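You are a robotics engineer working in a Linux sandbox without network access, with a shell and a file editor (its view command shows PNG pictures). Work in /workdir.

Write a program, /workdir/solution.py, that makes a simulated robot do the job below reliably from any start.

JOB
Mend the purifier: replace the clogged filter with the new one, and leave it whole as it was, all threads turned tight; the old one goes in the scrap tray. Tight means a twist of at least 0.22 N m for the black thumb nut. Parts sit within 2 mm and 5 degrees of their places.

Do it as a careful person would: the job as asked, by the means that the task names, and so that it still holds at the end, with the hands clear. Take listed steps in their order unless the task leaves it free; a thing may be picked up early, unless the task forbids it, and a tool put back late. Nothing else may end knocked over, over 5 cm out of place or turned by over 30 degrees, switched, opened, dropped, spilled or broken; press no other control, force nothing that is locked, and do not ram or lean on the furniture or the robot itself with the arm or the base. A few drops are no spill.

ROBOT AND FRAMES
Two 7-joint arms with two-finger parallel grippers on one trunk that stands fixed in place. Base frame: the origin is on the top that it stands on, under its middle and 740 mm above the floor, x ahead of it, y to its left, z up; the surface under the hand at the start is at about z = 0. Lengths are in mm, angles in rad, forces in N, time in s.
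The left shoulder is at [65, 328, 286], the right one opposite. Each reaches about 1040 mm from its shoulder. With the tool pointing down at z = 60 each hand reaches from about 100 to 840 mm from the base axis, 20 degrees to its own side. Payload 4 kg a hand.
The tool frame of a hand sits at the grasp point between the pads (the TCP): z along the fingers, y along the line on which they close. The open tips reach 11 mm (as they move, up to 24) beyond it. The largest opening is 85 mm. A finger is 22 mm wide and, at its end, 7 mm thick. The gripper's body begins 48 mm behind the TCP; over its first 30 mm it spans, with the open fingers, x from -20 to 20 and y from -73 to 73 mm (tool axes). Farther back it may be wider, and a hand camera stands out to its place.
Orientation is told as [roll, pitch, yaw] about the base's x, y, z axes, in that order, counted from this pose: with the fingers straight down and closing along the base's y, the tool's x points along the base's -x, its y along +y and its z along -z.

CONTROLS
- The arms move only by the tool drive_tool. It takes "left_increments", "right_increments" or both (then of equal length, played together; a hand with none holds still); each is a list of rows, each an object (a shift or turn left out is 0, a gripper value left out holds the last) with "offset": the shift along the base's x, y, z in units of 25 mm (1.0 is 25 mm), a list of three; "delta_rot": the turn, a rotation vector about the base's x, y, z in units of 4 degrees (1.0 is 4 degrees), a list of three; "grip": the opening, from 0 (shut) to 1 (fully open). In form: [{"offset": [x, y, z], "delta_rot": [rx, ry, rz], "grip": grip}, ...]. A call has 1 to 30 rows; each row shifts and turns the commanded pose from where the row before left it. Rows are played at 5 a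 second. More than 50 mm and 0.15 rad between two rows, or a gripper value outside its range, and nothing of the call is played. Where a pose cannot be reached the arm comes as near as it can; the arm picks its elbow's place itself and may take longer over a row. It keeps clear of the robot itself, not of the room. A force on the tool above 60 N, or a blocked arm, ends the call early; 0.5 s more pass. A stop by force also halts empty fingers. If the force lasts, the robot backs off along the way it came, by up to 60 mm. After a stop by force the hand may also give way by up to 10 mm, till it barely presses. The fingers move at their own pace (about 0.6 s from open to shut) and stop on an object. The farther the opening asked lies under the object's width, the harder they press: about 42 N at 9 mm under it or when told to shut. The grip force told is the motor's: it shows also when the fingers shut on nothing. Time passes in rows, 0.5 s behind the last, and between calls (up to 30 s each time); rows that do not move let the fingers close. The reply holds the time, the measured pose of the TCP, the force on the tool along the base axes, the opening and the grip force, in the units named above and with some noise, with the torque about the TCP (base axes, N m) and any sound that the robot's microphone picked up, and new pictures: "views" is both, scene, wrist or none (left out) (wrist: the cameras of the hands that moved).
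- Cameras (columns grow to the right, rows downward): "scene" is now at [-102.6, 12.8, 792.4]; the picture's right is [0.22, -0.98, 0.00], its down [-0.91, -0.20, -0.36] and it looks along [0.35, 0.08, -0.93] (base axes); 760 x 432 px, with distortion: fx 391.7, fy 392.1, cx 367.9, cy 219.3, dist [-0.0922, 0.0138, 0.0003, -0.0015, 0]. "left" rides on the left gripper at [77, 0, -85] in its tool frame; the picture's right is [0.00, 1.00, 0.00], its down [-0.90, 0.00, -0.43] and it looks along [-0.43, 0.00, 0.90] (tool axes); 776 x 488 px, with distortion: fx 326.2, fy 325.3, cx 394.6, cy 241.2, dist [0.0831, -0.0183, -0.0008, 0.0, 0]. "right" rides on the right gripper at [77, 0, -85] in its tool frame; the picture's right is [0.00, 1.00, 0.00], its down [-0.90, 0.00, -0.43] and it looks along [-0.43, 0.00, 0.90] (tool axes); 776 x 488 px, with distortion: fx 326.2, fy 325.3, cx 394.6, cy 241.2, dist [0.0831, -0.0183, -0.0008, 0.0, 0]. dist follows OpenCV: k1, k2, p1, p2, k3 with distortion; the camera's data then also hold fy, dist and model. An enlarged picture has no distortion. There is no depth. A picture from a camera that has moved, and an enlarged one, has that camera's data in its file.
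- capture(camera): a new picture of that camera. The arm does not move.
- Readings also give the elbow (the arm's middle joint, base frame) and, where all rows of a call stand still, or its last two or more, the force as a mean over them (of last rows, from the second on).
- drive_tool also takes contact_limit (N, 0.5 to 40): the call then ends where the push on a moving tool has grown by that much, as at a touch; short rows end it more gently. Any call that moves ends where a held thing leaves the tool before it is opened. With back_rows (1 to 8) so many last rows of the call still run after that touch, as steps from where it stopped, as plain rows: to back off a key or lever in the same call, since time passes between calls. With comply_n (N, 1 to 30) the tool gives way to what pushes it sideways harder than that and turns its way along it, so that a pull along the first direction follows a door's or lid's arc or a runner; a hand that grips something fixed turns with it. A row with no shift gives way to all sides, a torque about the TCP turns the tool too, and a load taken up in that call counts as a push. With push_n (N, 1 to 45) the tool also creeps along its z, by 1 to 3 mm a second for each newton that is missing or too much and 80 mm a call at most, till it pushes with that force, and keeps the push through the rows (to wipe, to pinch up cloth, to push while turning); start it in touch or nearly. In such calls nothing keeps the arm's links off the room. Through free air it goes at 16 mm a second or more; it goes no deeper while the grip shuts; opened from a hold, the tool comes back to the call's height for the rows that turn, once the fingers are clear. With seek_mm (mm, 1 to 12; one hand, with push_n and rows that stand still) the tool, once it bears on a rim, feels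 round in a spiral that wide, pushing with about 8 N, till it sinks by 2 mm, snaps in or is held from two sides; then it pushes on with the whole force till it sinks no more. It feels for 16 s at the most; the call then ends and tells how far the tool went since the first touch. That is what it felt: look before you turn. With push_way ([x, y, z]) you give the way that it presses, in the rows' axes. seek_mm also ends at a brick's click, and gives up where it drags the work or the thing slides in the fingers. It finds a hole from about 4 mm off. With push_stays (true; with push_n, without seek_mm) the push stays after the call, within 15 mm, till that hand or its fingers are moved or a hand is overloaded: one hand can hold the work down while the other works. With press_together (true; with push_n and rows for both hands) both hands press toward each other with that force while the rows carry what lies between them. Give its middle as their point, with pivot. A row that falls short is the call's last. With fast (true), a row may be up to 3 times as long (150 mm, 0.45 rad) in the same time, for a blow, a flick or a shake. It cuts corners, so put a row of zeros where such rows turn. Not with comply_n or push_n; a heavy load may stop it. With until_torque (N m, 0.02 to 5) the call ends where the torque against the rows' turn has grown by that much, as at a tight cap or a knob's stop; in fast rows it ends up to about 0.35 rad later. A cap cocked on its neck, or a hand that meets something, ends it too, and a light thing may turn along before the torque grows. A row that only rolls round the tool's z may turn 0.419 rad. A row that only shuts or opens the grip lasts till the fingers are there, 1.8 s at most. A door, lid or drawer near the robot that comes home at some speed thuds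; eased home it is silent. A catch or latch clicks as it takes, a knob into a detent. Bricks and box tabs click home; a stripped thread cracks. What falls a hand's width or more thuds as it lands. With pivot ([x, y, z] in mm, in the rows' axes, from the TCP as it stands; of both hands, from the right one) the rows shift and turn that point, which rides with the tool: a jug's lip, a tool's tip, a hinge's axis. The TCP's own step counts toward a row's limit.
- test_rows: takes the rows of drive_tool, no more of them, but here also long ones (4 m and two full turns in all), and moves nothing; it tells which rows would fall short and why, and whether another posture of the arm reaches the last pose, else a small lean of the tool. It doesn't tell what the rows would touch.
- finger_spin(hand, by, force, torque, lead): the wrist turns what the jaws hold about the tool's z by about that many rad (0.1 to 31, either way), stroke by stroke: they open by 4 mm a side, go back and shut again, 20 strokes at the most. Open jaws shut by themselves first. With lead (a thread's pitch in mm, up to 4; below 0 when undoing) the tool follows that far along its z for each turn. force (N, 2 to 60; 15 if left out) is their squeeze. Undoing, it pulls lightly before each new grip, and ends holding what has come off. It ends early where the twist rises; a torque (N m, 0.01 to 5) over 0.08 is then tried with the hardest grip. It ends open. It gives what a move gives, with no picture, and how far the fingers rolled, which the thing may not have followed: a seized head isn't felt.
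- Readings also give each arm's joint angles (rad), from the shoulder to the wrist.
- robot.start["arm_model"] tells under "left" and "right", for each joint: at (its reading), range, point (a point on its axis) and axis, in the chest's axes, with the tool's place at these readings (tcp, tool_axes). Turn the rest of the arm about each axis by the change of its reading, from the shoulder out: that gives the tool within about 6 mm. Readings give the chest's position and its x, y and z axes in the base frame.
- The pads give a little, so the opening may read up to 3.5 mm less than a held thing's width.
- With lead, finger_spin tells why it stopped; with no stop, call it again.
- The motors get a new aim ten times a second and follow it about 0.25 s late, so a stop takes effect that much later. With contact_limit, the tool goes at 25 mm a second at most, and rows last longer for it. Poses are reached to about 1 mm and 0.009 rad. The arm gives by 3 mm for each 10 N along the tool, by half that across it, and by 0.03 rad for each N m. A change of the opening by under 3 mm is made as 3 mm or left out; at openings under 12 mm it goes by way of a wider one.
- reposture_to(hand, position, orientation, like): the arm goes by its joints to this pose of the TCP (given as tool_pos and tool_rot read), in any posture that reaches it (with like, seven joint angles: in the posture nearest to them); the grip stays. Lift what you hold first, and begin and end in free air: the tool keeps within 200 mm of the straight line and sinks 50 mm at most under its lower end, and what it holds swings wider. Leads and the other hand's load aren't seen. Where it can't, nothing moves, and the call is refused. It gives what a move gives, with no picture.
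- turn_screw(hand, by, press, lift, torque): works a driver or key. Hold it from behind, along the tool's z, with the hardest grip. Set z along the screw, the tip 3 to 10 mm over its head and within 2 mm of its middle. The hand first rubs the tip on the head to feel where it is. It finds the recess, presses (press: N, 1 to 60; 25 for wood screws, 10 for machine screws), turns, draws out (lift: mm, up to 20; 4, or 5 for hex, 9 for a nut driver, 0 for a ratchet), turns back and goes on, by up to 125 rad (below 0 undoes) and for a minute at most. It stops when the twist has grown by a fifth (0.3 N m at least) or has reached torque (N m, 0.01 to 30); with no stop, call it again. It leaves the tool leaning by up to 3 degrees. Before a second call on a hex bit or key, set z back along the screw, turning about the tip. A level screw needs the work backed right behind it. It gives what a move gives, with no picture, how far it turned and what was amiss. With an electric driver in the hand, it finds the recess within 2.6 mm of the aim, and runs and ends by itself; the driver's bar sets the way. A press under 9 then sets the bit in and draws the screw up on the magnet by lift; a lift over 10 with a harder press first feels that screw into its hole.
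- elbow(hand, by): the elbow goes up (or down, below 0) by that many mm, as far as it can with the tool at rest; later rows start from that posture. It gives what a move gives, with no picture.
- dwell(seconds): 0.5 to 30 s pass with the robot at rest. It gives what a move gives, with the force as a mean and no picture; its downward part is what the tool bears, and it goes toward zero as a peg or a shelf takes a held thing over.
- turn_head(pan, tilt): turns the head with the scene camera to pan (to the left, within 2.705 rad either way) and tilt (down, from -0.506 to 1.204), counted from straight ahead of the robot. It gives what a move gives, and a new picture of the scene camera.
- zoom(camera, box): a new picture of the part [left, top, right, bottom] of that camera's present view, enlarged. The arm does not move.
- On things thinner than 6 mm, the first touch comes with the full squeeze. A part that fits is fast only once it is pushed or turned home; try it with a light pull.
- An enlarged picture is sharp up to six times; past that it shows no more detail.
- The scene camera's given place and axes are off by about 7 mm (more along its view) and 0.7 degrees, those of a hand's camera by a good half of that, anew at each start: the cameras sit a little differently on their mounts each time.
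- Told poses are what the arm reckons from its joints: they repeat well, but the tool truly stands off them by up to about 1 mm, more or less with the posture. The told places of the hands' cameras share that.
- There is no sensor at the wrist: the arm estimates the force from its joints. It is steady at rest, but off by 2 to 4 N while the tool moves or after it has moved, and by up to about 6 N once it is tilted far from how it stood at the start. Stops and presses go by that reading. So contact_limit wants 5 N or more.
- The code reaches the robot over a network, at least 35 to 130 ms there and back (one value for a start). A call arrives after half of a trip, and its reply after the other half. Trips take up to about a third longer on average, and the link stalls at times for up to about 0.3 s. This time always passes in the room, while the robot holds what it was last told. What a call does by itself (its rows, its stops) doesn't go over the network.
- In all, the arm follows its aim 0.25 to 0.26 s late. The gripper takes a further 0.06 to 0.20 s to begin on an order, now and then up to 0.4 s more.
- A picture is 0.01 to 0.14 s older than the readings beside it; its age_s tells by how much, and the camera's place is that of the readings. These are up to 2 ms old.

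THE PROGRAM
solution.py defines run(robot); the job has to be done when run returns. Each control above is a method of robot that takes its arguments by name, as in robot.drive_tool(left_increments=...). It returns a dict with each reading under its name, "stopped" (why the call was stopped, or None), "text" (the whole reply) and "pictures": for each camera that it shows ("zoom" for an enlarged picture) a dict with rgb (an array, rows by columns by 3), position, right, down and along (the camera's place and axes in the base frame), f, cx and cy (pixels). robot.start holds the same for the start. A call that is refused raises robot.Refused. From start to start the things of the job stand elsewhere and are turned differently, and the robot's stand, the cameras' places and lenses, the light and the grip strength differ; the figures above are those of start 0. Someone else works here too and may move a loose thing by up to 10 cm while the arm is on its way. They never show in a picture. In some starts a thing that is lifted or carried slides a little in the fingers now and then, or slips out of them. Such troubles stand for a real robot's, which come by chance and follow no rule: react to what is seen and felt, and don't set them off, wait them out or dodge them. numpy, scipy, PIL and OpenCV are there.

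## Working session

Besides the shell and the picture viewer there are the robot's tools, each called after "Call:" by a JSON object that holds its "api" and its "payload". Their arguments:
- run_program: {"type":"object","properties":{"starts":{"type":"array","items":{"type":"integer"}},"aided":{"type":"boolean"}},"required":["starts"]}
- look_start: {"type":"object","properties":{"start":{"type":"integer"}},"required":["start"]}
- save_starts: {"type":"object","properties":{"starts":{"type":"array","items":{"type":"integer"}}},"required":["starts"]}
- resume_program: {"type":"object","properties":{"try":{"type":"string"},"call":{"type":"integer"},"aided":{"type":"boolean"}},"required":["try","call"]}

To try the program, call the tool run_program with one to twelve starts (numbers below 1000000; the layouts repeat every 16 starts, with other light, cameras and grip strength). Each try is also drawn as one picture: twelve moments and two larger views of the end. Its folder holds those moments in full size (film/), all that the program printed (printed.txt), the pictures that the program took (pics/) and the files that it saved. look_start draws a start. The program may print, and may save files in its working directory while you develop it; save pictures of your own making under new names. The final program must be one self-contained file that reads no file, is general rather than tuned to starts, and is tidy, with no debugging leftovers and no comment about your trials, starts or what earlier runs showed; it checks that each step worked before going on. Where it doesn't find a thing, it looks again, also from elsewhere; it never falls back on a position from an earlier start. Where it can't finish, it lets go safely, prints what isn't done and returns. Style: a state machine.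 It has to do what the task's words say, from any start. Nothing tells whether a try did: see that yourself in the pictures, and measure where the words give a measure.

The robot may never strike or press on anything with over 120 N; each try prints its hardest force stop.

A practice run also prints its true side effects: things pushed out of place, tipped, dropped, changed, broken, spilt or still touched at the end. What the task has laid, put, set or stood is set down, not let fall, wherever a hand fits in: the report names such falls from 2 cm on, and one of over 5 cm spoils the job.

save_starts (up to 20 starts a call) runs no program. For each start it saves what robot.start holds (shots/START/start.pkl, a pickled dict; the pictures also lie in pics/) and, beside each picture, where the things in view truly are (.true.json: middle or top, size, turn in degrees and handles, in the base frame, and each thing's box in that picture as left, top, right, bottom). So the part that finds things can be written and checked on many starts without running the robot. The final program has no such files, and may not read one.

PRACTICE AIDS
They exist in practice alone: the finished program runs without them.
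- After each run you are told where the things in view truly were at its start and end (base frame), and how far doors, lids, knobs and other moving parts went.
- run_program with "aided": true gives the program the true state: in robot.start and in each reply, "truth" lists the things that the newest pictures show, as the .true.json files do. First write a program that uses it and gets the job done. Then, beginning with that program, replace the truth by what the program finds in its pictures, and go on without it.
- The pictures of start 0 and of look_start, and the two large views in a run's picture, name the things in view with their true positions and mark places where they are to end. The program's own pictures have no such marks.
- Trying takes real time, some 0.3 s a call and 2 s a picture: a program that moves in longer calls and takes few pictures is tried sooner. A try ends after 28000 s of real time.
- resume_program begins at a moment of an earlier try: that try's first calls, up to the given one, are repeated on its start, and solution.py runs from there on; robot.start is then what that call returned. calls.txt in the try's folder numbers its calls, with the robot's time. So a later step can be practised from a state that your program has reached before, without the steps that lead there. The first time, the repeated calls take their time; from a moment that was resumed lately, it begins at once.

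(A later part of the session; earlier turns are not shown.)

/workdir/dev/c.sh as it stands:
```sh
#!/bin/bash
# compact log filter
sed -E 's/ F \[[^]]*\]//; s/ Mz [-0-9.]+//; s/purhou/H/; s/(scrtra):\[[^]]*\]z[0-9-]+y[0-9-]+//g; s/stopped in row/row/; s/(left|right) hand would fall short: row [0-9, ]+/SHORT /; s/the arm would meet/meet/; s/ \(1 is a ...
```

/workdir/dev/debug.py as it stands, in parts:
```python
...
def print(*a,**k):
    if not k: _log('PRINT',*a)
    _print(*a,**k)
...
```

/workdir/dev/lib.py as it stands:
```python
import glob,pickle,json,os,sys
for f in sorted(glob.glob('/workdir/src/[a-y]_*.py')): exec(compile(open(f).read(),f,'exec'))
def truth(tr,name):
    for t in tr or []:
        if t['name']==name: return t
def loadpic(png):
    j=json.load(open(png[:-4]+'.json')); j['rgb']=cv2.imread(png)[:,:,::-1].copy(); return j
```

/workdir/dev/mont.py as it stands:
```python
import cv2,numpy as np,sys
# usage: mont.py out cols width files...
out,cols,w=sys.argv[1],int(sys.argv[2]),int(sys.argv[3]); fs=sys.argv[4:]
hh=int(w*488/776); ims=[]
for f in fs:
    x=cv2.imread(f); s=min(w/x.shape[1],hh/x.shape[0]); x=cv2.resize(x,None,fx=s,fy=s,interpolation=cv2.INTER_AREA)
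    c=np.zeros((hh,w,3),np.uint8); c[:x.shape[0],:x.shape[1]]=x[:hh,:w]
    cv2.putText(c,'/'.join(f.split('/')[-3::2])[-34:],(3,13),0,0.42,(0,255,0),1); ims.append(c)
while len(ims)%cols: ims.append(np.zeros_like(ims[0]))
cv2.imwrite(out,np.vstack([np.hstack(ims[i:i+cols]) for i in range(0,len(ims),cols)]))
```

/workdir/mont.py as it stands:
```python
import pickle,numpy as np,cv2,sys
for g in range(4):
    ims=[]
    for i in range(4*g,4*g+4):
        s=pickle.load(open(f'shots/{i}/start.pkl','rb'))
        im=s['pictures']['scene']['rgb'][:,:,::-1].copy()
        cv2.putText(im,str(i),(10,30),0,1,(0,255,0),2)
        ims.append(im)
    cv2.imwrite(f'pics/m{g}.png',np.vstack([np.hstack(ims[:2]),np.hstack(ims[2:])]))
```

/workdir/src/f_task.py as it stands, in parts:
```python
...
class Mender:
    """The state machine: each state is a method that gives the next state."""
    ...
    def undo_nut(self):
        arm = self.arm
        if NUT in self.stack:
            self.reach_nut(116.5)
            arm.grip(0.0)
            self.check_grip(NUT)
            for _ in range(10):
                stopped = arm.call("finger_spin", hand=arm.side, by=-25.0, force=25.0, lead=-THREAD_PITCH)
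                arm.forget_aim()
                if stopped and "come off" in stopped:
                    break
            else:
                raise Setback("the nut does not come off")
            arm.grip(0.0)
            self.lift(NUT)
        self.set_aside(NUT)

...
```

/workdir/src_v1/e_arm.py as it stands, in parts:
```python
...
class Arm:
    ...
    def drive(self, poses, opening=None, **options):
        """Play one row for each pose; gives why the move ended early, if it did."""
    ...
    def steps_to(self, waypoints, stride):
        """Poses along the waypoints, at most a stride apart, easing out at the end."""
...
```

```bash
cd /workdir && for s in 1 3 4 5 9 14 15; do echo "## $s"; grep -E "finger_spin|push_n|dwell" runs/023_start$s/log.txt | sed -E 's/ q \[[^]]*\]//; s/force=[0-9.]+ lead=[-0-9.]+//; s/finger_spin/spin/; s/drive_tool . 3 rows push_n=10.0/push/; s/dwell . seconds=2.0/dwell/' | grep -v "by=-25" | awk '{$1="";print}' | cut -c1-170; grep capture runs/023_start$s/log.txt | tail -2 | dev/c.sh 170; done
```

```text
## 1
 t458 spin r by=25.0 torque=0.25 [182.9, 72.5, 121.8] [0.011, 0.014, -2.503] F [0.1, -1.4, 1.0] Mz 0.01 gap 52.8 0.0 13.614
 t521 spin r by=25.0 torque=0.25 [183.8, 71.8, 118.8] [0.002, 0.002, 0.984] F [-0.4, 2.0, 1.4] Mz 0.07 gap 52.0 0.1 15.359
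 t574 spin r by=25.0 torque=0.25 [182.7, 72.4, 117.5] [0.005, -0.005, 2.534] F [-0.4, -0.3, 0.1] Mz -0.07 gap 52.0 0.1 8.744 STOP the twist at the wrist rose to the torqu
 t584 dwell [182.8, 72.2, 119.0] [0.002, 0.002, 2.601] F [0.9, -1.8, 3.4] Mz 0.01 gap 35.2 33.3
 t585 push [182.9, 72.0, 118.8] [0.0, 0.002, 2.526] F [1.4, -2.5, 8.1] Mz 0.33 gap 34.7 33.8
 t588 dwell [183.0, 72.0, 118.7] [0.002, 0.002, 2.517] F [0.7, -3.6, 10.5] Mz 0.15 gap 34.7 33.7
 t589 push [182.9, 72.0, 118.5] [0.0, 0.0, 2.44] F [0.6, -2.9, 11.0] Mz 0.45 gap 34.7 33.8
 t592 dwell [182.8, 72.1, 118.3] [0.002, 0.0, 2.429] F [-0.3, -3.8, 11.7] Mz 0.13 gap 34.7 33.7
 t593 push [182.7, 72.1, 118.3] [-0.001, 0.0, 2.353] F [1.0, -2.4, 8.5] Mz 0.45 gap 34.7 34.1
 t595 dwell [182.7, 72.1, 118.1] [0.0, -0.002, 2.342] F [-0.2, -3.1, 11.0] Mz 0.43 gap 34.7 33.5
 t600 dwell [182.6, 72.3, 118.1] [0.0, 0.0, 2.342] F [1.4, 0.5, 0.8] Mz 0.02 gap 56.0 0.0
161 capture  H:[183, 73]z0y-109 newfil:[183, 73]z34y-113 filgua:[183, 73]z34y-125 thunut:[183, 73]z90y-140 clofil:[153, -156]z4y-113 
176 capture  H:[183, 73]z0y-109 newfil:[182, 73]z34y-113 filgua:[183, 73]z34y-125 thunut:[183, 73]z90y-149 clofil:[153, -156]z4y-113 
## 3
 t474 spin r by=25.0 torque=0.25 [160.4, 15.7, 120.8] [0.008, 0.0, 0.932] F [-2.8, -0.4, -0.6] Mz 0.23 gap 53.0 0.0 17.104
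 t534 spin r by=25.0 torque=0.25 [159.6, 15.5, 118.0] [0.0, 0.003, 0.918] F [-2.6, -1.1, 2.6] Mz 0.07 gap 52.0 0.1 12.566
 t587 spin r by=25.0 torque=0.25 [160.2, 15.2, 116.8] [-0.007, 0.002, 2.974] F [-0.9, -1.0, 0.8] Mz 0.05 gap 52.0 0.1 8.308 STOP the twist at the wrist rose to the torque
 t598 dwell [160.6, 15.3, 119.0] [0.002, 0.002, 3.046] F [-1.4, -2.2, 4.0] Mz -0.07 gap 35.4 33.7
 t599 push [160.9, 15.2, 118.8] [0.002, 0.003, 2.974] F [-1.7, -3.6, 8.3] Mz 0.41 gap 34.7 32.4
 t601 dwell [160.9, 15.2, 118.8] [0.002, 0.003, 2.967] F [-1.8, -3.7, 9.0] Mz 0.12 gap 34.7 32.5
 t602 push [160.9, 15.1, 118.7] [0.002, 0.003, 2.883] F [-1.4, -3.5, 9.3] Mz 0.5 gap 34.7 31.8
 t605 dwell [161.0, 15.1, 118.5] [0.002, 0.004, 2.875] F [-1.4, -2.8, 9.6] Mz 0.28 gap 34.7 32.9
 t606 push [160.9, 15.1, 118.1] [0.003, -0.002, 2.794] F [-2.3, -2.5, 6.2] Mz 0.56 gap 34.7 33.0
 t609 dwell [160.9, 15.1, 118.0] [0.004, 0.0, 2.786] F [-2.8, -2.5, 8.0] Mz 0.27 gap 34.7 32.8
 t612 dwell [160.8, 14.8, 115.1] [-0.005, -0.002, 2.779] F [-2.8, -0.9, -0.3] Mz 0.08 gap 56.1 0.1
165 capture  H:[160, 16]z0y-97 newfil:[161, 17]z34y129 filgua:[160, 17]z34y-87 thunut:[160, 16]z90y66 clofil:[202, -193]z4y-104 
180 capture  H:[160, 16]z0y-97 newfil:[161, 17]z34y129 filgua:[160, 17]z34y-87 thunut:[160, 16]z90y56 clofil:[202, -193]z4y-104 
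## 4
 t469 spin r by=25.0 torque=0.25 [225.8, 101.8, 119.8] [0.016, 0.001, 0.983] F [1.0, 0.6, -1.6] Mz -0.02 gap 52.1 0.1 16.93
 t530 spin r by=25.0 torque=0.25 [225.4, 102.6, 117.8] [-0.002, -0.003, 0.977] F [0.9, -0.8, -0.9] Mz -0.08 gap 52.1 0.1 12.566
 t582 spin r by=25.0 torque=0.25 [225.9, 102.0, 116.4] [-0.007, 0.0, 2.915] F [0.3, 0.0, -1.4] Mz 0.08 gap 52.1 0.2 8.308 STOP the twist at the wrist rose to the torque a
 t595 dwell [227.3, 102.1, 119.2] [0.002, 0.002, 2.986] F [1.1, -0.4, 0.7] Mz -0.11 gap 35.3 29.6
 t596 push [227.5, 101.9, 118.8] [-0.002, 0.004, 2.908] F [0.5, -3.2, 10.5] Mz 0.35 gap 34.8 29.9
 t599 dwell [227.5, 101.9, 118.8] [-0.002, 0.003, 2.901] F [0.3, -2.6, 9.5] Mz 0.2 gap 34.8 30.4
 t600 push [227.4, 101.8, 118.6] [-0.003, 0.002, 2.82] F [0.0, -3.5, 11.6] Mz 0.37 gap 34.8 30.3
 t602 dwell [227.4, 101.8, 118.5] [-0.003, 0.002, 2.812] F [-0.8, -4.0, 12.0] Mz 0.15 gap 34.8 29.4
 t604 push [227.6, 101.7, 118.2] [-0.005, 0.003, 2.733] F [1.7, -1.9, 7.4] Mz 0.59 gap 34.8 29.9
 t606 dwell [227.6, 101.7, 118.0] [-0.003, 0.003, 2.722] F [0.4, -3.5, 9.8] Mz 0.29 gap 34.8 29.7
 t611 dwell [226.6, 101.6, 112.6] [0.005, 0.0, 2.717] F [-0.2, -0.7, -1.9] Mz -0.02 gap 55.9 0.0
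151 capture  H:[227, 102]z0y-87 newfil:[226, 102]z34y-117 filgua:[226, 102]z34y-83 thunut:[227, 102]z90y152 clofil:[181, -81]z4y-82 
168 capture  H:[227, 102]z0y-87 newfil:[226, 102]z34y-117 filgua:[226, 102]z34y-83 thunut:[227, 102]z90y142 clofil:[181, -81]z4y-82 
## 5
 t468 spin r by=25.0 torque=0.25 [252.2, 54.0, 119.1] [0.004, 0.01, 0.74] F [-0.6, -0.9, -1.8] Mz -0.06 gap 52.7 0.1 15.882
 t528 spin r by=25.0 torque=0.25 [252.4, 54.3, 116.6] [0.007, -0.003, 0.742] F [0.6, 0.0, -1.2] Mz 0.14 gap 52.1 0.1 12.566
 t587 spin r by=25.0 torque=0.25 [254.0, 53.9, 115.0] [0.004, 0.0, 0.82] F [0.6, -1.4, -1.3] Mz 0.07 gap 51.7 0.1 9.721
 t608 spin r by=25.0 torque=0.25 [254.2, 53.2, 114.1] [0.0, -0.005, -2.389] F [0.8, -0.7, -0.7] Mz -0.02 gap 52.7 0.0 0.035 STOP the twist at the wrist rose to the torque
 t620 dwell [255.2, 54.2, 118.9] [-0.009, 0.002, -2.33] F [1.0, -0.5, 0.5] Mz 0.13 gap 35.3 36.6
 t621 push [255.3, 54.5, 118.7] [-0.004, 0.003, -2.394] F [1.2, -2.0, 9.0] Mz 0.6 gap 34.9 36.9
 t624 dwell [255.3, 54.4, 118.6] [-0.005, 0.007, -2.407] F [1.0, -0.8, 8.6] Mz 0.46 gap 34.9 36.8
 t625 push [255.3, 54.5, 118.3] [-0.007, 0.004, -2.482] F [0.2, -2.2, 9.9] Mz 0.72 gap 35.3 37.1
 t628 dwell [255.3, 54.4, 118.2] [-0.007, 0.004, -2.494] F [0.1, -1.2, 7.2] Mz 0.55 gap 35.3 36.8
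 t629 push [255.3, 54.7, 117.2] [-0.002, 0.005, -2.578] F [0.9, -1.8, 9.9] Mz 0.48 gap 35.7 36.1
 t631 dwell [255.3, 54.6, 117.1] [-0.003, 0.007, -2.589] F [0.4, -0.4, 8.1] Mz 0.36 gap 35.7 36.7
 t636 dwell [254.9, 53.7, 112.5] [0.0, 0.004, -2.595] F [-0.4, -1.1, 0.5] Mz 0.0 gap 56.5 0.1
160 capture  H:[256, 54]z0y-130 newfil:[256, 54]z34y-26 filgua:[256, 54]z34y-106 thunut:[256, 54]z90y118 clofil:[66, -170]z4y-94 
177 capture  H:[256, 55]z0y-129 newfil:[256, 55]z34y-25 filgua:[255, 55]z34y-106 thunut:[256, 55]z90y115 clofil:[66, -170]z4y-94 
## 9
 t460 spin r by=25.0 torque=0.25 [212.3, 95.4, 120.7] [0.007, -0.005, 1.047] F [-0.5, 0.5, -0.1] Mz 0.13 gap 52.9 0.1 16.057
 t520 spin r by=25.0 torque=0.25 [212.2, 95.5, 118.8] [-0.002, -0.007, 1.04] F [-0.6, -1.1, -0.1] Mz 0.0 gap 51.8 0.0 12.566
 t575 spin r by=25.0 torque=0.25 [212.4, 95.1, 117.2] [-0.007, 0.002, 2.075] F [0.0, 0.1, 0.4] Mz -0.12 gap 51.8 0.1 8.762 STOP the twist at the wrist rose to the torque 
 t585 dwell [212.4, 95.5, 118.7] [0.002, 0.0, 2.403] F [0.0, -0.8, 2.3] Mz 0.23 gap 36.0 36.7
 t586 push [212.4, 95.5, 118.7] [0.0, 0.0, 2.328] F [-2.3, -3.4, 10.4] Mz 0.56 gap 36.0 37.0
 t589 dwell [212.4, 95.5, 118.6] [0.0, -0.002, 2.319] F [-2.3, -2.9, 9.1] Mz 0.25 gap 36.0 36.7
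 t590 push [212.0, 95.7, 118.1] [-0.003, -0.004, 2.239] F [-1.1, -2.3, 7.3] Mz 0.57 gap 36.0 36.4
 t593 dwell [212.0, 95.7, 118.0] [-0.002, -0.004, 2.23] F [-1.7, -2.5, 7.3] Mz 0.36 gap 36.0 36.6
 t594 push [211.8, 96.2, 117.3] [-0.004, -0.002, 2.14] F [-1.9, -2.1, 9.3] Mz 0.51 gap 35.6 36.0
 t596 dwell [211.8, 96.2, 117.2] [-0.002, -0.003, 2.133] F [-2.4, -2.6, 10.8] Mz 0.4 gap 35.6 36.4
 t600 dwell [211.7, 95.1, 112.6] [-0.002, -0.003, 2.133] F [-0.9, -0.6, -0.1] Mz 0.18 gap 56.5 0.1
154 capture  H:[212, 96]z0y-97 newfil:[212, 95]z34y80 filgua:[212, 96]z34y-134 thunut:[212, 96]z90y134 clofil:[150, -150]z4y-62 
168 capture  H:[212, 96]z0y-97 newfil:[212, 95]z34y80 filgua:[212, 96]z34y-134 thunut:[212, 96]z90y128 clofil:[150, -150]z4y-62 
## 14
 t451 spin l by=25.0 torque=0.25 [76.1, -161.0, 120.1] [-0.005, -0.003, -1.984] F [-1.6, 0.0, 1.2] Mz 0.11 gap 52.8 0.1 17.453
 t511 spin l by=25.0 torque=0.25 [75.8, -161.1, 118.4] [0.007, 0.004, -1.986] F [-1.4, -1.0, 0.6] Mz 0.13 gap 53.6 0.0 12.566
 t563 spin l by=25.0 torque=0.25 [75.7, -161.7, 118.2] [0.0, -0.003, 0.533] F [-2.0, -0.3, 0.3] Mz 0.06 gap 52.8 0.0 7.837 STOP the twist at the wrist rose to the torque 
 t574 dwell [399.8, -329.7, 615.5] [-0.002, 0.501, -3.14] F [0.5, -0.3, -0.1] Mz -0.22 gap 19.6 0.1
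 t575 push [75.7, -161.8, 119.3] [-0.001, -0.002, 0.529] F [-2.3, 1.5, 8.9] Mz 0.59 gap 34.8 32.4
 t577 dwell [399.8, -329.6, 615.5] [-0.002, 0.501, -3.14] F [0.6, -0.3, -0.1] Mz -0.24 gap 19.6 0.0
 t578 push [75.4, -162.0, 119.0] [0.0, -0.002, 0.44] F [-2.5, 3.8, 10.4] Mz 0.72 gap 34.8 31.6
 t581 dwell [399.8, -329.6, 615.5] [-0.002, 0.501, -3.14] F [0.6, -0.3, -0.1] Mz -0.23 gap 19.6 0.1
 t582 push [75.3, -161.9, 118.7] [0.002, 0.0, 0.354] F [-3.8, 3.9, 11.2] Mz 0.78 gap 35.2 32.6
 t585 dwell [399.8, -329.6, 615.5] [-0.002, 0.501, -3.14] F [0.6, -0.3, -0.1] Mz -0.23 gap 19.6 0.0
 t589 dwell [399.8, -329.7, 615.5] [-0.002, 0.501, -3.14] F [0.6, -0.4, 0.0] Mz -0.2 gap 19.6 0.0
157 capture  H:[77, -161]z0y87 newfil:[77, -161]z34y-120 filgua:[77, -161]z34y19 thunut:[77, -161]z90y137 
172 capture  H:[77, -161]z0y87 newfil:[77, -161]z34y-120 filgua:[77, -161]z34y19 thunut:[77, -161]z90y128 clofil:[165, 52]z4y94 
## 15
 t615 spin r by=25.0 torque=0.25 [73.2, 187.3, 124.2] [0.009, 0.002, 1.688] F [1.1, 0.5, 0.6] Mz 0.08 gap 53.5 0.1 7.679
 t680 spin r by=25.0 torque=0.25 [73.0, 187.7, 124.3] [0.0, -0.009, 1.684] F [-0.8, -0.2, -0.6] Mz 0.08 gap 53.5 0.2 7.33
 t746 spin r by=25.0 torque=0.25 [72.8, 187.4, 122.9] [-0.004, -0.005, 1.686] F [-2.0, -0.8, -1.2] Mz 0.06 gap 53.5 0.1 7.33
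 t812 spin r by=25.0 torque=0.25 [73.2, 188.6, 122.9] [-0.002, 0.004, 1.681] F [-1.5, 0.2, 1.3] Mz -0.07 gap 53.2 0.1 7.33
 t877 spin r by=25.0 torque=0.25 [74.3, 189.7, 123.8] [0.01, 0.012, 1.679] F [0.0, 0.7, -0.9] Mz -0.12 gap 53.2 0.0 7.33
 t898 spin r by=25.0 torque=0.25 [74.2, 189.4, 123.5] [0.022, 0.001, 2.859] F [-1.0, -0.3, -0.6] Mz 0.03 gap 53.2 0.0 0.716 STOP the twist at the wrist rose to the torque
 t908 dwell [74.6, 188.9, 119.0] [0.002, 0.003, 2.668] F [1.6, 3.9, -1.2] Mz 0.05 gap 36.0 36.2
 t909 push [73.9, 188.9, 118.1] [-0.005, 0.0, 2.588] F [0.1, -2.0, 11.1] Mz 0.12 gap 36.0 35.7
 t912 dwell [73.9, 188.9, 118.1] [-0.003, 0.0, 2.583] F [-0.1, -1.4, 9.8] Mz -0.06 gap 36.0 35.8
 t913 push [73.9, 189.2, 117.4] [-0.004, 0.001, 2.498] F [-2.2, 1.1, 8.3] Mz 0.12 gap 35.5 36.4
 t916 dwell [73.9, 189.2, 117.4] [-0.003, 0.002, 2.492] F [-2.5, 1.4, 8.4] Mz -0.07 gap 35.5 35.9
 t917 push [73.8, 189.3, 116.8] [-0.006, -0.002, 2.412] F [-0.1, 1.7, 8.1] Mz 0.23 gap 35.2 35.9
 t919 dwell [73.9, 189.4, 116.7] [-0.003, -0.002, 2.405] F [-0.4, 0.7, 9.1] Mz 0.01 gap 34.8 35.5
 t924 dwell [74.4, 188.1, 111.6] [0.003, 0.003, 2.405] F [-1.1, 1.6, 0.6] Mz 0.07 gap 55.9 0.0
187 capture  H:[74, 189]z0y-112 newfil:[74, 189]z34y-16 filgua:[74, 189]z34y-119 thunut:[74, 189]z90y-179 
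201 capture  H:[75, 189]z0y-112 newfil:[74, 189]z34y-16 filgua:[74, 189]z34y-119 thunut:[75, 189]z90y-179 
```

```bash
cd /workdir && grep -E "^(18[0-9]|19[0-9]) " runs/023_start15/log.txt | dev/c.sh 170 | tail -14; echo; grep -E "finger_spin" runs/023_start15/log.txt | head -4| dev/c.sh 200; echo; grep -n -B3 -A2 "housing none" runs/023_start2/log.txt | head -12 | dev/c.sh; grep FIND runs/023_start13/log.txt | head -4;  grep FIND runs/023_start5/log.txt | head -5; python - <<'EOF'
import json,glob
prev=None
for f in sorted(glob.glob('/workdir/runs/023_start3/pics/*.true.json'))[:3]: print(f)
EOF
ls runs/023_start3/pics | head -12; python dev/mont.py /tmp/m.png 2 760 runs/023_start13/pics/00[5-9]_scene.png runs/023_start5/pics/00[5-9]_scene.png $(ls runs/023_start2/pics/*right.png | tail -1) runs/023_start3/film/11*
```

```text
186 t900 drv r 3 rows [72.9, 186.6, 165.3] [0, 0.003, 2.667] gap 55.9 0.0 q [1.6, 0.6, 0.1, 1.5, -0.1, 1.1, -1.9]  
187 capture  H:[74, 189]z0y-112 newfil:[74, 189]z34y-16 filgua:[74, 189]z34y-119 thunut:[74, 189]z90y-179 
188 t902 drv r 3 rows [74.2, 188.6, 141.9] [0, 0.003, 2.668] gap 55.9 0.0 q [1.6, 0.6, 0.1, 1.5, -0.1, 1, -1.9]  
189 t904 drv r 9 rows contact_limit=10.0 [74.3, 188.4, 119] [0, 0.003, 2.668] gap 55.9 0.0 q [1.6, 0.7, 0.1, 1.5, -0.1, 0.9, -1.9]  
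190 t906 drv r 1 rows [74.6, 188.9, 119] [0, 0.003, 2.668] gap 36.0 36.0 q [1.6, 0.7, 0.1, 1.5, -0.1, 0.9, -1.9]  
191 t908 dwell r seconds=2.0 [74.6, 188.9, 119] [0.002, 0.003, 2.668] gap 36.0 36.2 q [1.6, 0.7, 0.1, 1.5, -0.1, 1, -1.9]  
192 t909 drv r 3 rows push_n=10.0 [73.9, 188.9, 118.1] [-0.005, 0, 2.588] gap 36.0 35.7 q [1.6, 0.7, 0.2, 1.5, -0.1, 0.9, -2]  
193 t912 dwell r seconds=2.0 [73.9, 188.9, 118.1] [-0.003, 0, 2.583] gap 36.0 35.8 q [1.6, 0.7, 0.2, 1.5, -0.1, 0.9, -2]  
194 t913 drv r 3 rows push_n=10.0 [73.9, 189.2, 117.4] [-0.004, 0.001, 2.498] gap 35.5 36.4 q [1.6, 0.7, 0.2, 1.5, -0.1, 0.9, -2.1]  
195 t916 dwell r seconds=2.0 [73.9, 189.2, 117.4] [-0.003, 0.002, 2.492] gap 35.5 35.9 q [1.6, 0.7, 0.2, 1.5, -0.1, 0.9, -2.1]  
196 t917 drv r 3 rows push_n=10.0 [73.8, 189.3, 116.8] [-0.006, -0.002, 2.412] gap 35.2 35.9 q [1.7, 0.7, 0.2, 1.5, -0.2, 0.9, -2.1]  
197 t919 dwell r seconds=2.0 [73.9, 189.4, 116.7] [-0.003, -0.002, 2.405] gap 34.8 35.5 q [1.7, 0.7, 0.2, 1.5, -0.2, 0.9, -2.2]  
198 t921 drv r 1 rows [74.5, 188, 111.4] [0.003, 0.003, 2.405] gap 55.9 0.0 q [1.7, 0.7, 0.2, 1.5, -0.2, 0.9, -2.2]  
199 t924 dwell r seconds=2.0 [74.4, 188.1, 111.6] [0.003, 0.003, 2.405] gap 55.9 0.0 q [1.7, 0.7, 0.2, 1.5, -0.2, 0.9, -2.2]  

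31 t113 finger_spin r by=-25.0 force=25.0 lead=-1.25 [72.8, 186.7, 118.4] [-0.001, -0.005, -2.644] gap 53.5 0.0 q [1.3, 0.7, -0.3, 1.5, 0.3, 1, -1.3] -8.203 
32 t184 finger_spin r by=-25.0 force=25.0 lead=-1.25 [72.9, 187.2, 120.8] [0.003, -0.007, -2.634] gap 53.5 0.0 q [1.4, 0.7, -0.2, 1.5, 0.2, 1, -1.2] -8.378 
33 t254 finger_spin r by=-25.0 force=25.0 lead=-1.25 [72.5, 186.9, 123.6] [0.016, -0.002, -2.634] gap 54.0 0.1 q [1.5, 0.7, -0.2, 1.5, 0.1, 1, -1.1] -8.378 
34 t326 finger_spin r by=-25.0 force=25.0 lead=-1.25 [73, 187.2, 126.2] [0.005, 0.005, -2.81] gap 54.0 0.1 q [1.5, 0.7, -0.1, 1.5, 0.1, 1, -1.3] -6.109 

91-69 t305 drv r 4 rows [184.9, 73.4, 105.5] [0.003, -0.179, -3.141] gap 77.9 0.0 q [1.1, 0.6, -0.1, 1.8, -0.2, 0.8, -1]  
92-70 t306 drv r 1 rows [184.4, 73.8, 105.9] [0.002, -0.179, -3.141] gap 77.9 0.0 q [1.1, 0.6, -0.1, 1.8, -0.2, 0.8, -1.1]  
93-71 capture  H:[185, 73]z0y-76 newfil:[235, 265]z0y-33 filgua:[66, 168]z0y-162 thunut:[149, 204]z0y123 clofil:[185, 73]z34y-76 
94:   FIND purifier housing none err None 0.1s
95-PRINT scrap_old_filter: the purifier housing is not in sight
96-72 t308 drv r 4 rows [184.6, 73.6, 165.3] [0.002, -0.178, -3.142] gap 77.9 0.1 q [1.1, 0.5, -0.1, 1.7, -0.2, 1, -1.1]  
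--
102-   FIND purifier housing [184.4, 74, 0] yaw 16 sup 0.92 err [-0.6, 1, 0] 0.1s
103-77 t310 drv r 4 rows [184.5, 74.1, 106.2] [0.002, -0.18, -3.08] gap 77.9 0.1 q [1.1, 0.6, -0.1, 1.8, -0.1, 0.8, -1]  
104-78 capture  H:[185, 73]z0y-76 newfil:[235, 265]z0y-33 filgua:[66, 168]z0y-162 thunut:[149, 204]z0y123 clofil:[185, 73]z34y-76 
105:   FIND purifier housing none err None 0.1s
106-PRINT scrap_old_filter: the purifier housing is not in sight
   FIND purifier housing [162.5, -136.8, 10.2] yaw 11 sup 0.95 err [3.5, -6.8, 10.2] 0.1s
   FIND scrap tray [98.9, 124.8, 0.3] yaw 87 sup 1.00 err None 0.2s
   FIND new filter [200.2, -165.4, -90.6] yaw 0 sup 0.74 err [194.2, 35.6, -90.6] 0.4s
   FIND purifier housing [160.2, -130.7, 5.1] yaw 11 sup 1.00 err [1.2, -0.7, 5.1] 0.1s
   FIND purifier housing none err None 0.3s
   FIND purifier housing [253.4, 59.7, 4.7] yaw 8 sup 0.95 err [1.4, 4.7, 4.7] 0.2s
   FIND scrap tray [66.8, -164.9, 20.4] yaw 100 sup 1.00 err None 0.2s
   FIND new filter [193.5, 210.3, 1.8] yaw 0 sup 1.00 err [0.5, 5.3, 1.8] 0.4s
   FIND purifier housing [252.1, 50.8, 3.7] yaw 7 sup 0.99 err [0.1, -4.2, 3.7] 0.2s
000_left.json
000_left.png
000_right.json
000_right.png
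000_scene.json
000_scene.png
009_scene.json
009_scene.png
013_right.json
013_right.png
016_right.json
016_right.png
```

View /tmp/m.png

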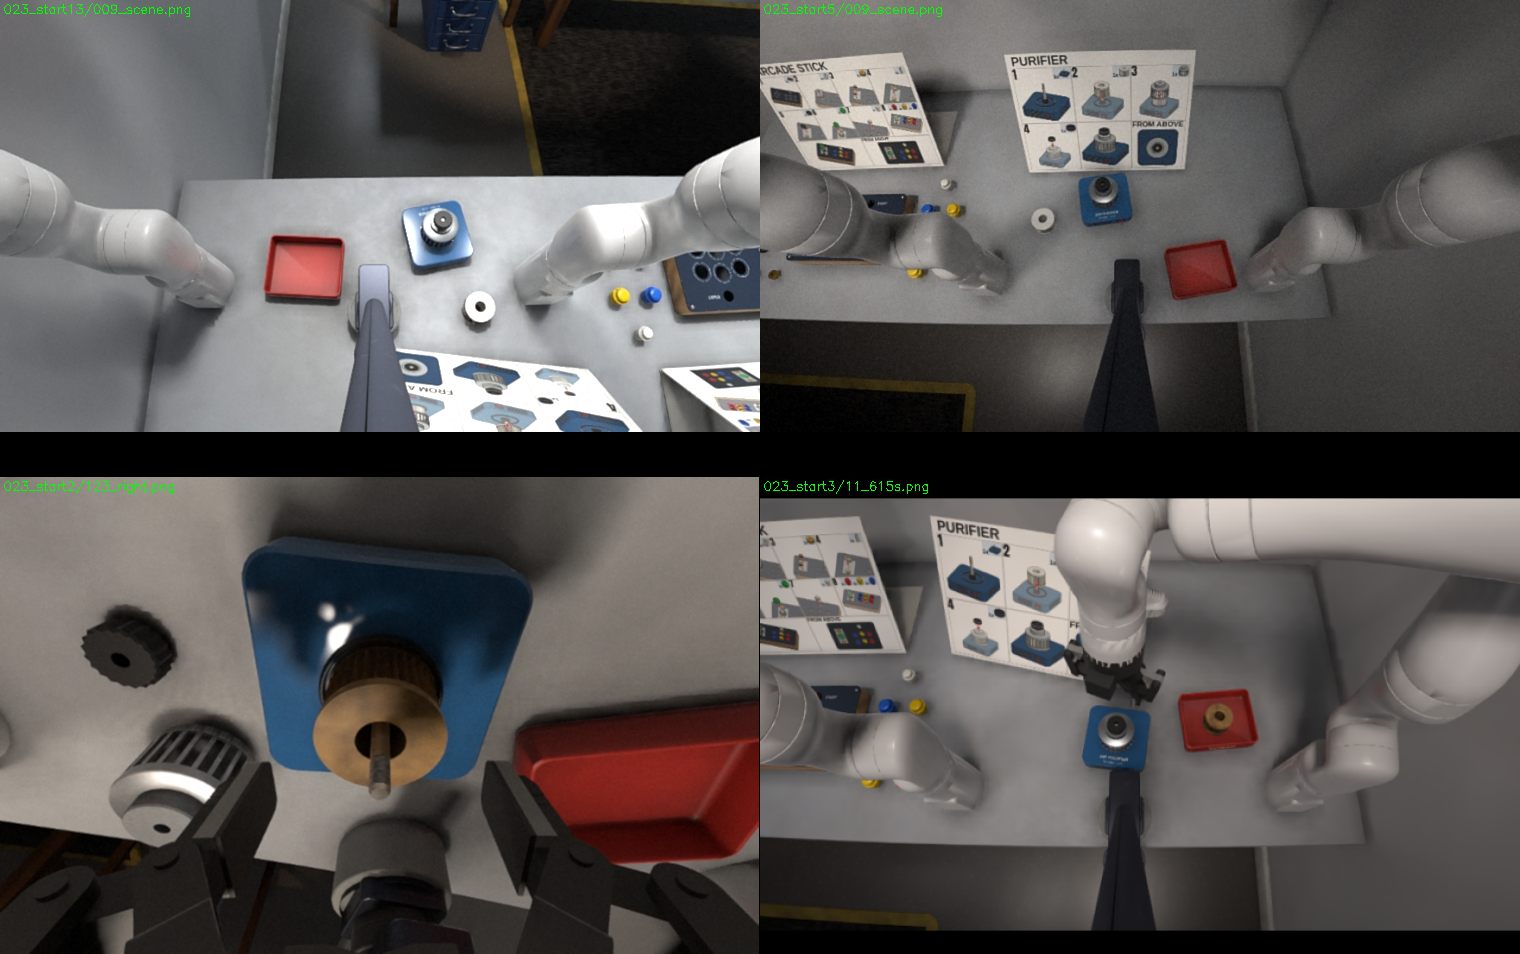

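```bash
cd /workdir && for s in 8 10; do echo "## $s"; sed -n '/===== fit_new_filter/,$p' runs/023_start$s/log.txt | dev/c.sh 170 | head -8; done; cat dev/roomview.py; python dev/roomview.py runs/023_start8 runs/023_start10 runs/023_start3 runs/023_start15
```

```text
## 8
===== fit_new_filter
PRINT fit_new_filter: no way for the right hand to [278, 239, 32]
===== fit_new_filter
PRINT fit_new_filter: no way for the right hand to [278, 239, 32]
===== fit_new_filter
PRINT fit_new_filter: no way for the right hand to [278, 239, 32]
===== fit_new_filter
PRINT fit_new_filter: no way for the right hand to [278, 239, 32]
## 10
===== fit_new_filter
86   test SHORT (row 3: meet the other arm; short by 30.0 mm and 0.087 rad
87   test SHORT (row 3: meet the other arm; short by 29.0 mm and 0.314 rad
88   test SHORT (row 3: meet the other arm; short by 12.0 mm and 0.035 rad
PRINT fit_new_filter: no way for the left hand to [174, -256, 32]
===== fit_new_filter
89   test SHORT (row 3: meet the other arm; short by 30.0 mm and 0.087 rad
90   test SHORT (row 3: meet the other arm; short by 29.0 mm and 0.314 rad
exec(open('/workdir/dev/lib.py').read())
ims=[]
for d in sys.argv[1:]:
    f=[x for x in sorted(glob.glob(d+'/pics/*_scene.png')) if '000_' not in x][0]
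    v=View(loadpic(f)); pl={t:find(v,t,Room.CENTRE,380,8) for t in (HOUSING,TRAY,NEW_FILTER)}
    for q in pl.values(): q.position=v.origin+(q.position-v.origin)*v.origin[2]/(v.origin[2]-q.position[2])
    s=1 if pl[HOUSING].position[1]>0 else -1
    posts=[(np.zeros(3),46.,230.),(np.array([60,-330*s,0.]),48,330),(np.array([60,330*s,0.]),48,680)]
    r=Room(v,pl,posts); im=np.clip(v.sample(v.project(r.grid))[0][:,:,::-1]*130,0,255).astype(np.uint8).copy()
    im[r.bare_depth>0,1]=np.minimum(im[r.bare_depth>0,1]+40.,255); im[r.clutter_distance<0,2]=np.minimum(im[r.clutter_distance<0,2]+70.,255)
    for k,s in enumerate(itertools.islice(r.parking_spots(GUARD),3)):
        c=((s-r.grid[0,0])/4)[[1,0]].astype(int); cv2.circle(im,tuple(map(int,c)),9-3*k,(255,255,0),1)
    ims.append(cv2.resize(im[::-1,::-1][20:200],None,fx=2,fy=2))
n=min(4,len(ims))
while len(ims)%n: ims.append(ims[0]*0)
cv2.imwrite('/tmp/m.png',np.vstack([np.hstack(ims[i:i+n]) for i in range(0,len(ims),n)]))
```

View /tmp/m.png

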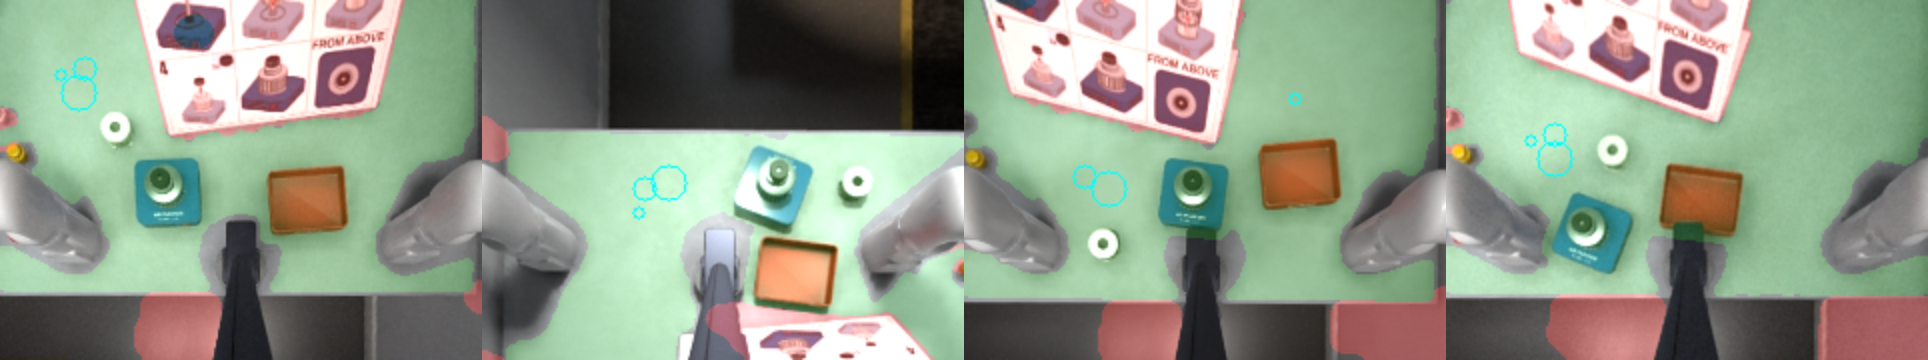

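```bash
cd /workdir && cat > src/a_head.py <<'EOF'
"""Replace the purifier's clogged filter.

The program is a state machine (class Mender). Lengths are in mm, angles in rad,
forces in N, and places are in the robot's base frame.
"""
import itertools
import math
from collections import Counter
from dataclasses import dataclass, replace
from enum import Enum

import cv2
import numpy as np
from scipy import ndimage
from scipy.optimize import least_squares
from scipy.spatial.transform import Rotation

UP = np.array([0.0, 0.0, 1.0])
FLAT = np.array([1.0, 1.0, 0.0])
TOOL_DOWN = np.diag([-1.0, 1.0, -1.0])


def wrapped(angle, period=2 * math.pi):
    return (angle + period / 2) % period - period / 2


def length(vectors):
    return np.linalg.norm(vectors, axis=-1)


def turning(yaw, tilt=0.0):
    """The matrix that tilts about y and then turns about the vertical."""
    c, s, ct, st = math.cos(yaw), math.sin(yaw), math.cos(tilt), math.sin(tilt)
    return np.array([[c * ct, -s, c * st], [s * ct, c, s * st], [-st, 0.0, ct]])


def spokes(angles):
    """Level unit vectors at these bearings."""
    return np.stack([np.cos(angles), np.sin(angles), np.zeros(len(angles))], -1)


def circle(count):
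    return spokes(np.arange(count) * 2 * math.pi / count)


def level_grid(centre, reach, step):
    """Points of a level square round the centre; rows run along x and columns along y."""
    ticks = np.arange(-math.ceil(reach / step), math.ceil(reach / step) + 1) * step
    return np.stack(np.meshgrid(ticks, ticks, [0.0], indexing="ij"), -1)[:, :, 0] + centre
EOF
cat > src/b_things.py <<'EOF'


# ---------------------------------------------------------------- the things of the job

@dataclass
class Place:
    """Where a thing is."""
    position: np.ndarray    # the middle of a part, or of a slab's underside
    yaw: float = 0.0        # of a slab's sides, or of the way that a tipped part's top points
    tilt: float = 0.0       # of a part's axis from upright
    support: float = 0.0    # share of its edges that the pictures bear out

    @property
    def axes(self):
        return turning(self.yaw, self.tilt)

    @property
    def axis(self):
        return self.axes[:, 2]


def box_distance(offsets, yaw, half, corner):
    """Signed distance, seen from above, to a rectangle with round corners."""
    local = np.abs(offsets @ turning(yaw))[..., :2] - (np.asarray(half) - corner)
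    return length(np.maximum(local, 0)) + np.minimum(local.max(-1), 0) - corner


@dataclass(frozen=True)
class Slab:
    """A coloured thing whose outline is a rectangle with round corners."""
    name: str
    half: tuple
    corner: float
    rim: float          # height of the outline
    floor: float        # height of the face on which other things rest
    tint: tuple         # weights of red, green and blue that set it off from the table
    covered: float      # radius of the middle that other parts may cover
    roughness = 0.5     # how far the real outline strays from this shape

    def distance(self, place, points):
        return box_distance(points - place.position, place.yaw, self.half, self.corner)

    def top(self, place):
        return self.rim + 2

    def outline(self, place, eye):
        """Points of the outline, anticlockwise, its directions there, and which the eye can see."""
        inner = np.array([*self.half, 0.0]) - self.corner * FLAT
        points, normals = [], []
        for side in range(4):
            arc = spokes((side + np.linspace(0, 1, 8)) * math.pi / 2)
            here, there = np.sign(arc[3]) * inner, np.sign(np.cross(UP, arc[3])) * inner
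            line = np.linspace(here, there, 22)[1:-1]
            normals += [arc, np.tile(arc[-1], (len(line), 1))]
            points += [here + self.corner * arc, line + self.corner * arc[-1]]
        points = np.vstack(points) @ place.axes.T + place.position + self.rim * UP
        return points, np.cross(UP, np.vstack(normals)) @ place.axes.T, np.ones(len(points), bool)


@dataclass(frozen=True)
class Part:
    """A round part that sits on the purifier's rod."""
    name: str
    radius: float
    height: float
    rings: tuple        # circular edges: radius, height, and the slopes of the normals of the faces there
    flank: tuple        # its side: radius, lowest and highest height
    seat: float         # height of its underside on the purifier
    bite: float         # height at which the ends of the pads take it
    opening: float      # of the fingers round it
    reversible: bool = False
    roughness: float = 0.4
    tint = None

    def rise(self, tilt):
        """How high its middle is over its lowest point."""
        return self.radius * abs(math.sin(tilt)) + self.height / 2 * abs(math.cos(tilt))

    def resting(self, point, floor, yaw=0.0, tilt=0.0):
        return Place(point * FLAT + (floor + self.rise(tilt)) * UP, yaw, tilt)

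    def underside(self, place):
        return place.position[2] - self.rise(place.tilt)

    def top(self, place):
        return place.position[2] + self.rise(place.tilt)

    def distance(self, place, points):
        half = self.rise(place.tilt + math.pi / 2), self.radius
        corner = min(half) * abs(math.cos(place.tilt))
        return box_distance(points - place.position, place.yaw, half, corner)

    def outline(self, place, eye):
        """Points of its edges, their directions there, and which the eye can see."""
        eye = (eye - place.position) @ place.axes + self.height / 2 * UP
        points, directions, seen = [], [], []
        for radius, height, *slopes in self.rings:
            out = circle(16 if radius < 8 else 32 if radius < 22 else 48)
            ring = height * UP + radius * out
            sight = (eye - ring) / length(eye - ring)[:, None]
            facing = [np.sum(sight * (math.cos(s) * out + math.sin(s) * UP), 1) for s in np.radians(slopes)]
            points.append(ring)
            directions.append(np.cross(UP, out))
            seen.append(np.max(facing, 0) > 0.08)
        radius, low, high = self.flank
        aside = math.hypot(*eye[:2])
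        heights = np.arange(low + 2, high, 3.0)[:, None] * UP
        for out in spokes(math.atan2(eye[1], eye[0]) + np.array([-1, 1]) * math.acos(radius / max(aside, radius))):
            points.append(radius * out + heights)
            directions.append(np.tile(UP, (len(heights), 1)))
            seen.append(np.full(len(heights), aside > 0.7 * length(eye)))
        points = (np.vstack(points) - self.height / 2 * UP) @ place.axes.T + place.position
        return points, np.vstack(directions) @ place.axes.T, np.concatenate(seen)


HOUSING = Slab("purifier housing", (62.7, 62.7), 16.3, 32.0, 34.0, (-1.0, 0.0, 1.0), 42.0)
TRAY = Slab("scrap tray", (75.0, 60.0), 9.0, 34.0, 4.0, (1.0, -1.0, 0.0), 0.0)
NUT = Part("thumb nut", 17.7, 18.0,
           rings=((17.25, 17.0, 90, 0), (17.25, 1.0, -90, 0), (4.25, 18.0, 90)), flank=(17.5, 0.0, 18.0),
           seat=90.0, bite=14.5, opening=56.0, roughness=0.9)
GUARD = Part("filter guard", 35.0, 56.0,
             rings=((34.8, 43.2, 60, 0), (20.7, 55.7, 90, 0), (4.3, 56.0, 90), (34.8, 0.0, -90)),
             flank=(34.8, 0.0, 43.0), seat=34.0, bite=27.0, opening=85.0)
NEW_FILTER = Part("new filter", 28.0, 40.0,
                  rings=((28.0, 40.0, 90, 0), (10.8, 40.0, 90), (28.0, 0.0, -90, 0), (10.8, 0.0, -90)),
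                  flank=(27.5, 0.0, 40.0), seat=34.0, bite=23.0, opening=78.0, reversible=True)
OLD_FILTER = replace(NEW_FILTER, name="clogged filter")
ROD_RADIUS, ROD_TOP = 4.0, 102.0
THREAD_TOP = 97.0       # the nut's underside where its thread begins to take
THREAD_PITCH = 1.25
EOF
cat > dev/x_shapes.py <<'EOF'

def run(robot):
    m=Mender(robot); arm=m.arm=m.arms[1]
    def tr(r): return [(t['name'],t['centre'],t['tilt'],t['yaw'],t['foot_top_z']) for t in r.get('truth') or [] if t['name'] in('black thumb nut','steel filter guard','new filter','clogged filter')]
    def shot():
        r=robot.capture(camera='right'); print(tr(r)); return r
    def go(p,o=None): arm.drive(arm.steps_to([np.array(p,float)],25.0),o)
    print(arm.pose)
EOF
sed -n 1,200p runs/023_start4/log.txt | grep -n "=====\|HELD" | head -30; grep -E "^(7[0-9]|8[0-9]|9[0-9]) " runs/023_start4/log.txt | dev/c.sh 130 | head -5
```

```text
1:===== survey
12:===== measure
34:===== undo_nut
52:   HELD thumb nut floor 0.0 got 1.1 felt 1.1 true 0.0 [(0.81, 0), (0.78, 0), (0.64, -19), (0.42, -14)]
57:===== lift_guard
78:   HELD filter guard floor 0.0 got 0.2 felt 2.8 true 0.0 [(0.62, 0), (0.6, 0), (0.33, -18), (0.32, -10)]
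83:===== scrap_old_filter
108:   HELD clogged filter floor 4.0 got 4.2 felt 4.2 true 4.0 [(1.0, 4), (0.49, -1), (0.44, 0), (0.44, -19)]
111:===== fit_new_filter
136:   HELD new filter floor 34.0 got 33.9 felt 33.9 true 34.0 [(0.93, 34), (0.92, 34), (0.51, 29), (0.39, 20)]
139:===== fit_guard
159:   HELD filter guard floor 34.0 got 34.3 felt 34.3 true 34.0 [(0.64, 34), (0.62, 34), (0.38, 37), (0.34, 23)]
162:===== fit_nut
184:   HELD thumb nut floor 97.0 got 96.6 felt 96.6 true 97.0 [(0.86, 85), (0.74, 98), (0.74, 97), (0.74, 93)]
185:===== tighten
70 t309 drv r 1 rows [225.9, 102.8, 105.8] [-0.002, 0, -0.895] gap 78.0 0.0 q [0.8, 0.7, -0.6, 1.7, 0.5, 0.9, 0.6]  
71 t309 drv r 1 rows [225.9, 102.8, 105.9] [-0.002, 0, -0.895] gap 78.0 0.2 q [0.8, 0.7, -0.6, 1.7, 0.5, 0.9, 0.6]  
72 t310 drv r 1 rows [224.9, 101.7, 106.1] [-0.002, 0, -0.895] gap 78.0 0.1 q [0.8, 0.7, -0.6, 1.7, 0.5, 0.9, 0.6]  
73 t313 drv r 12 rows contact_limit=10.0 [225.3, 101.9, 66.3] [-0.003, 0, -0.895] gap 78.0 0.0 q [0.9, 0.7, -0.5, 1.8, 0.5, 0.8, 0
74 t315 drv r 1 rows [225.4, 101.9, 66.3] [-0.003, 0, -0.895] gap 55.2 29.9 q [0.9, 0.7, -0.5, 1.8, 0.5, 0.8, 0.6]  
```

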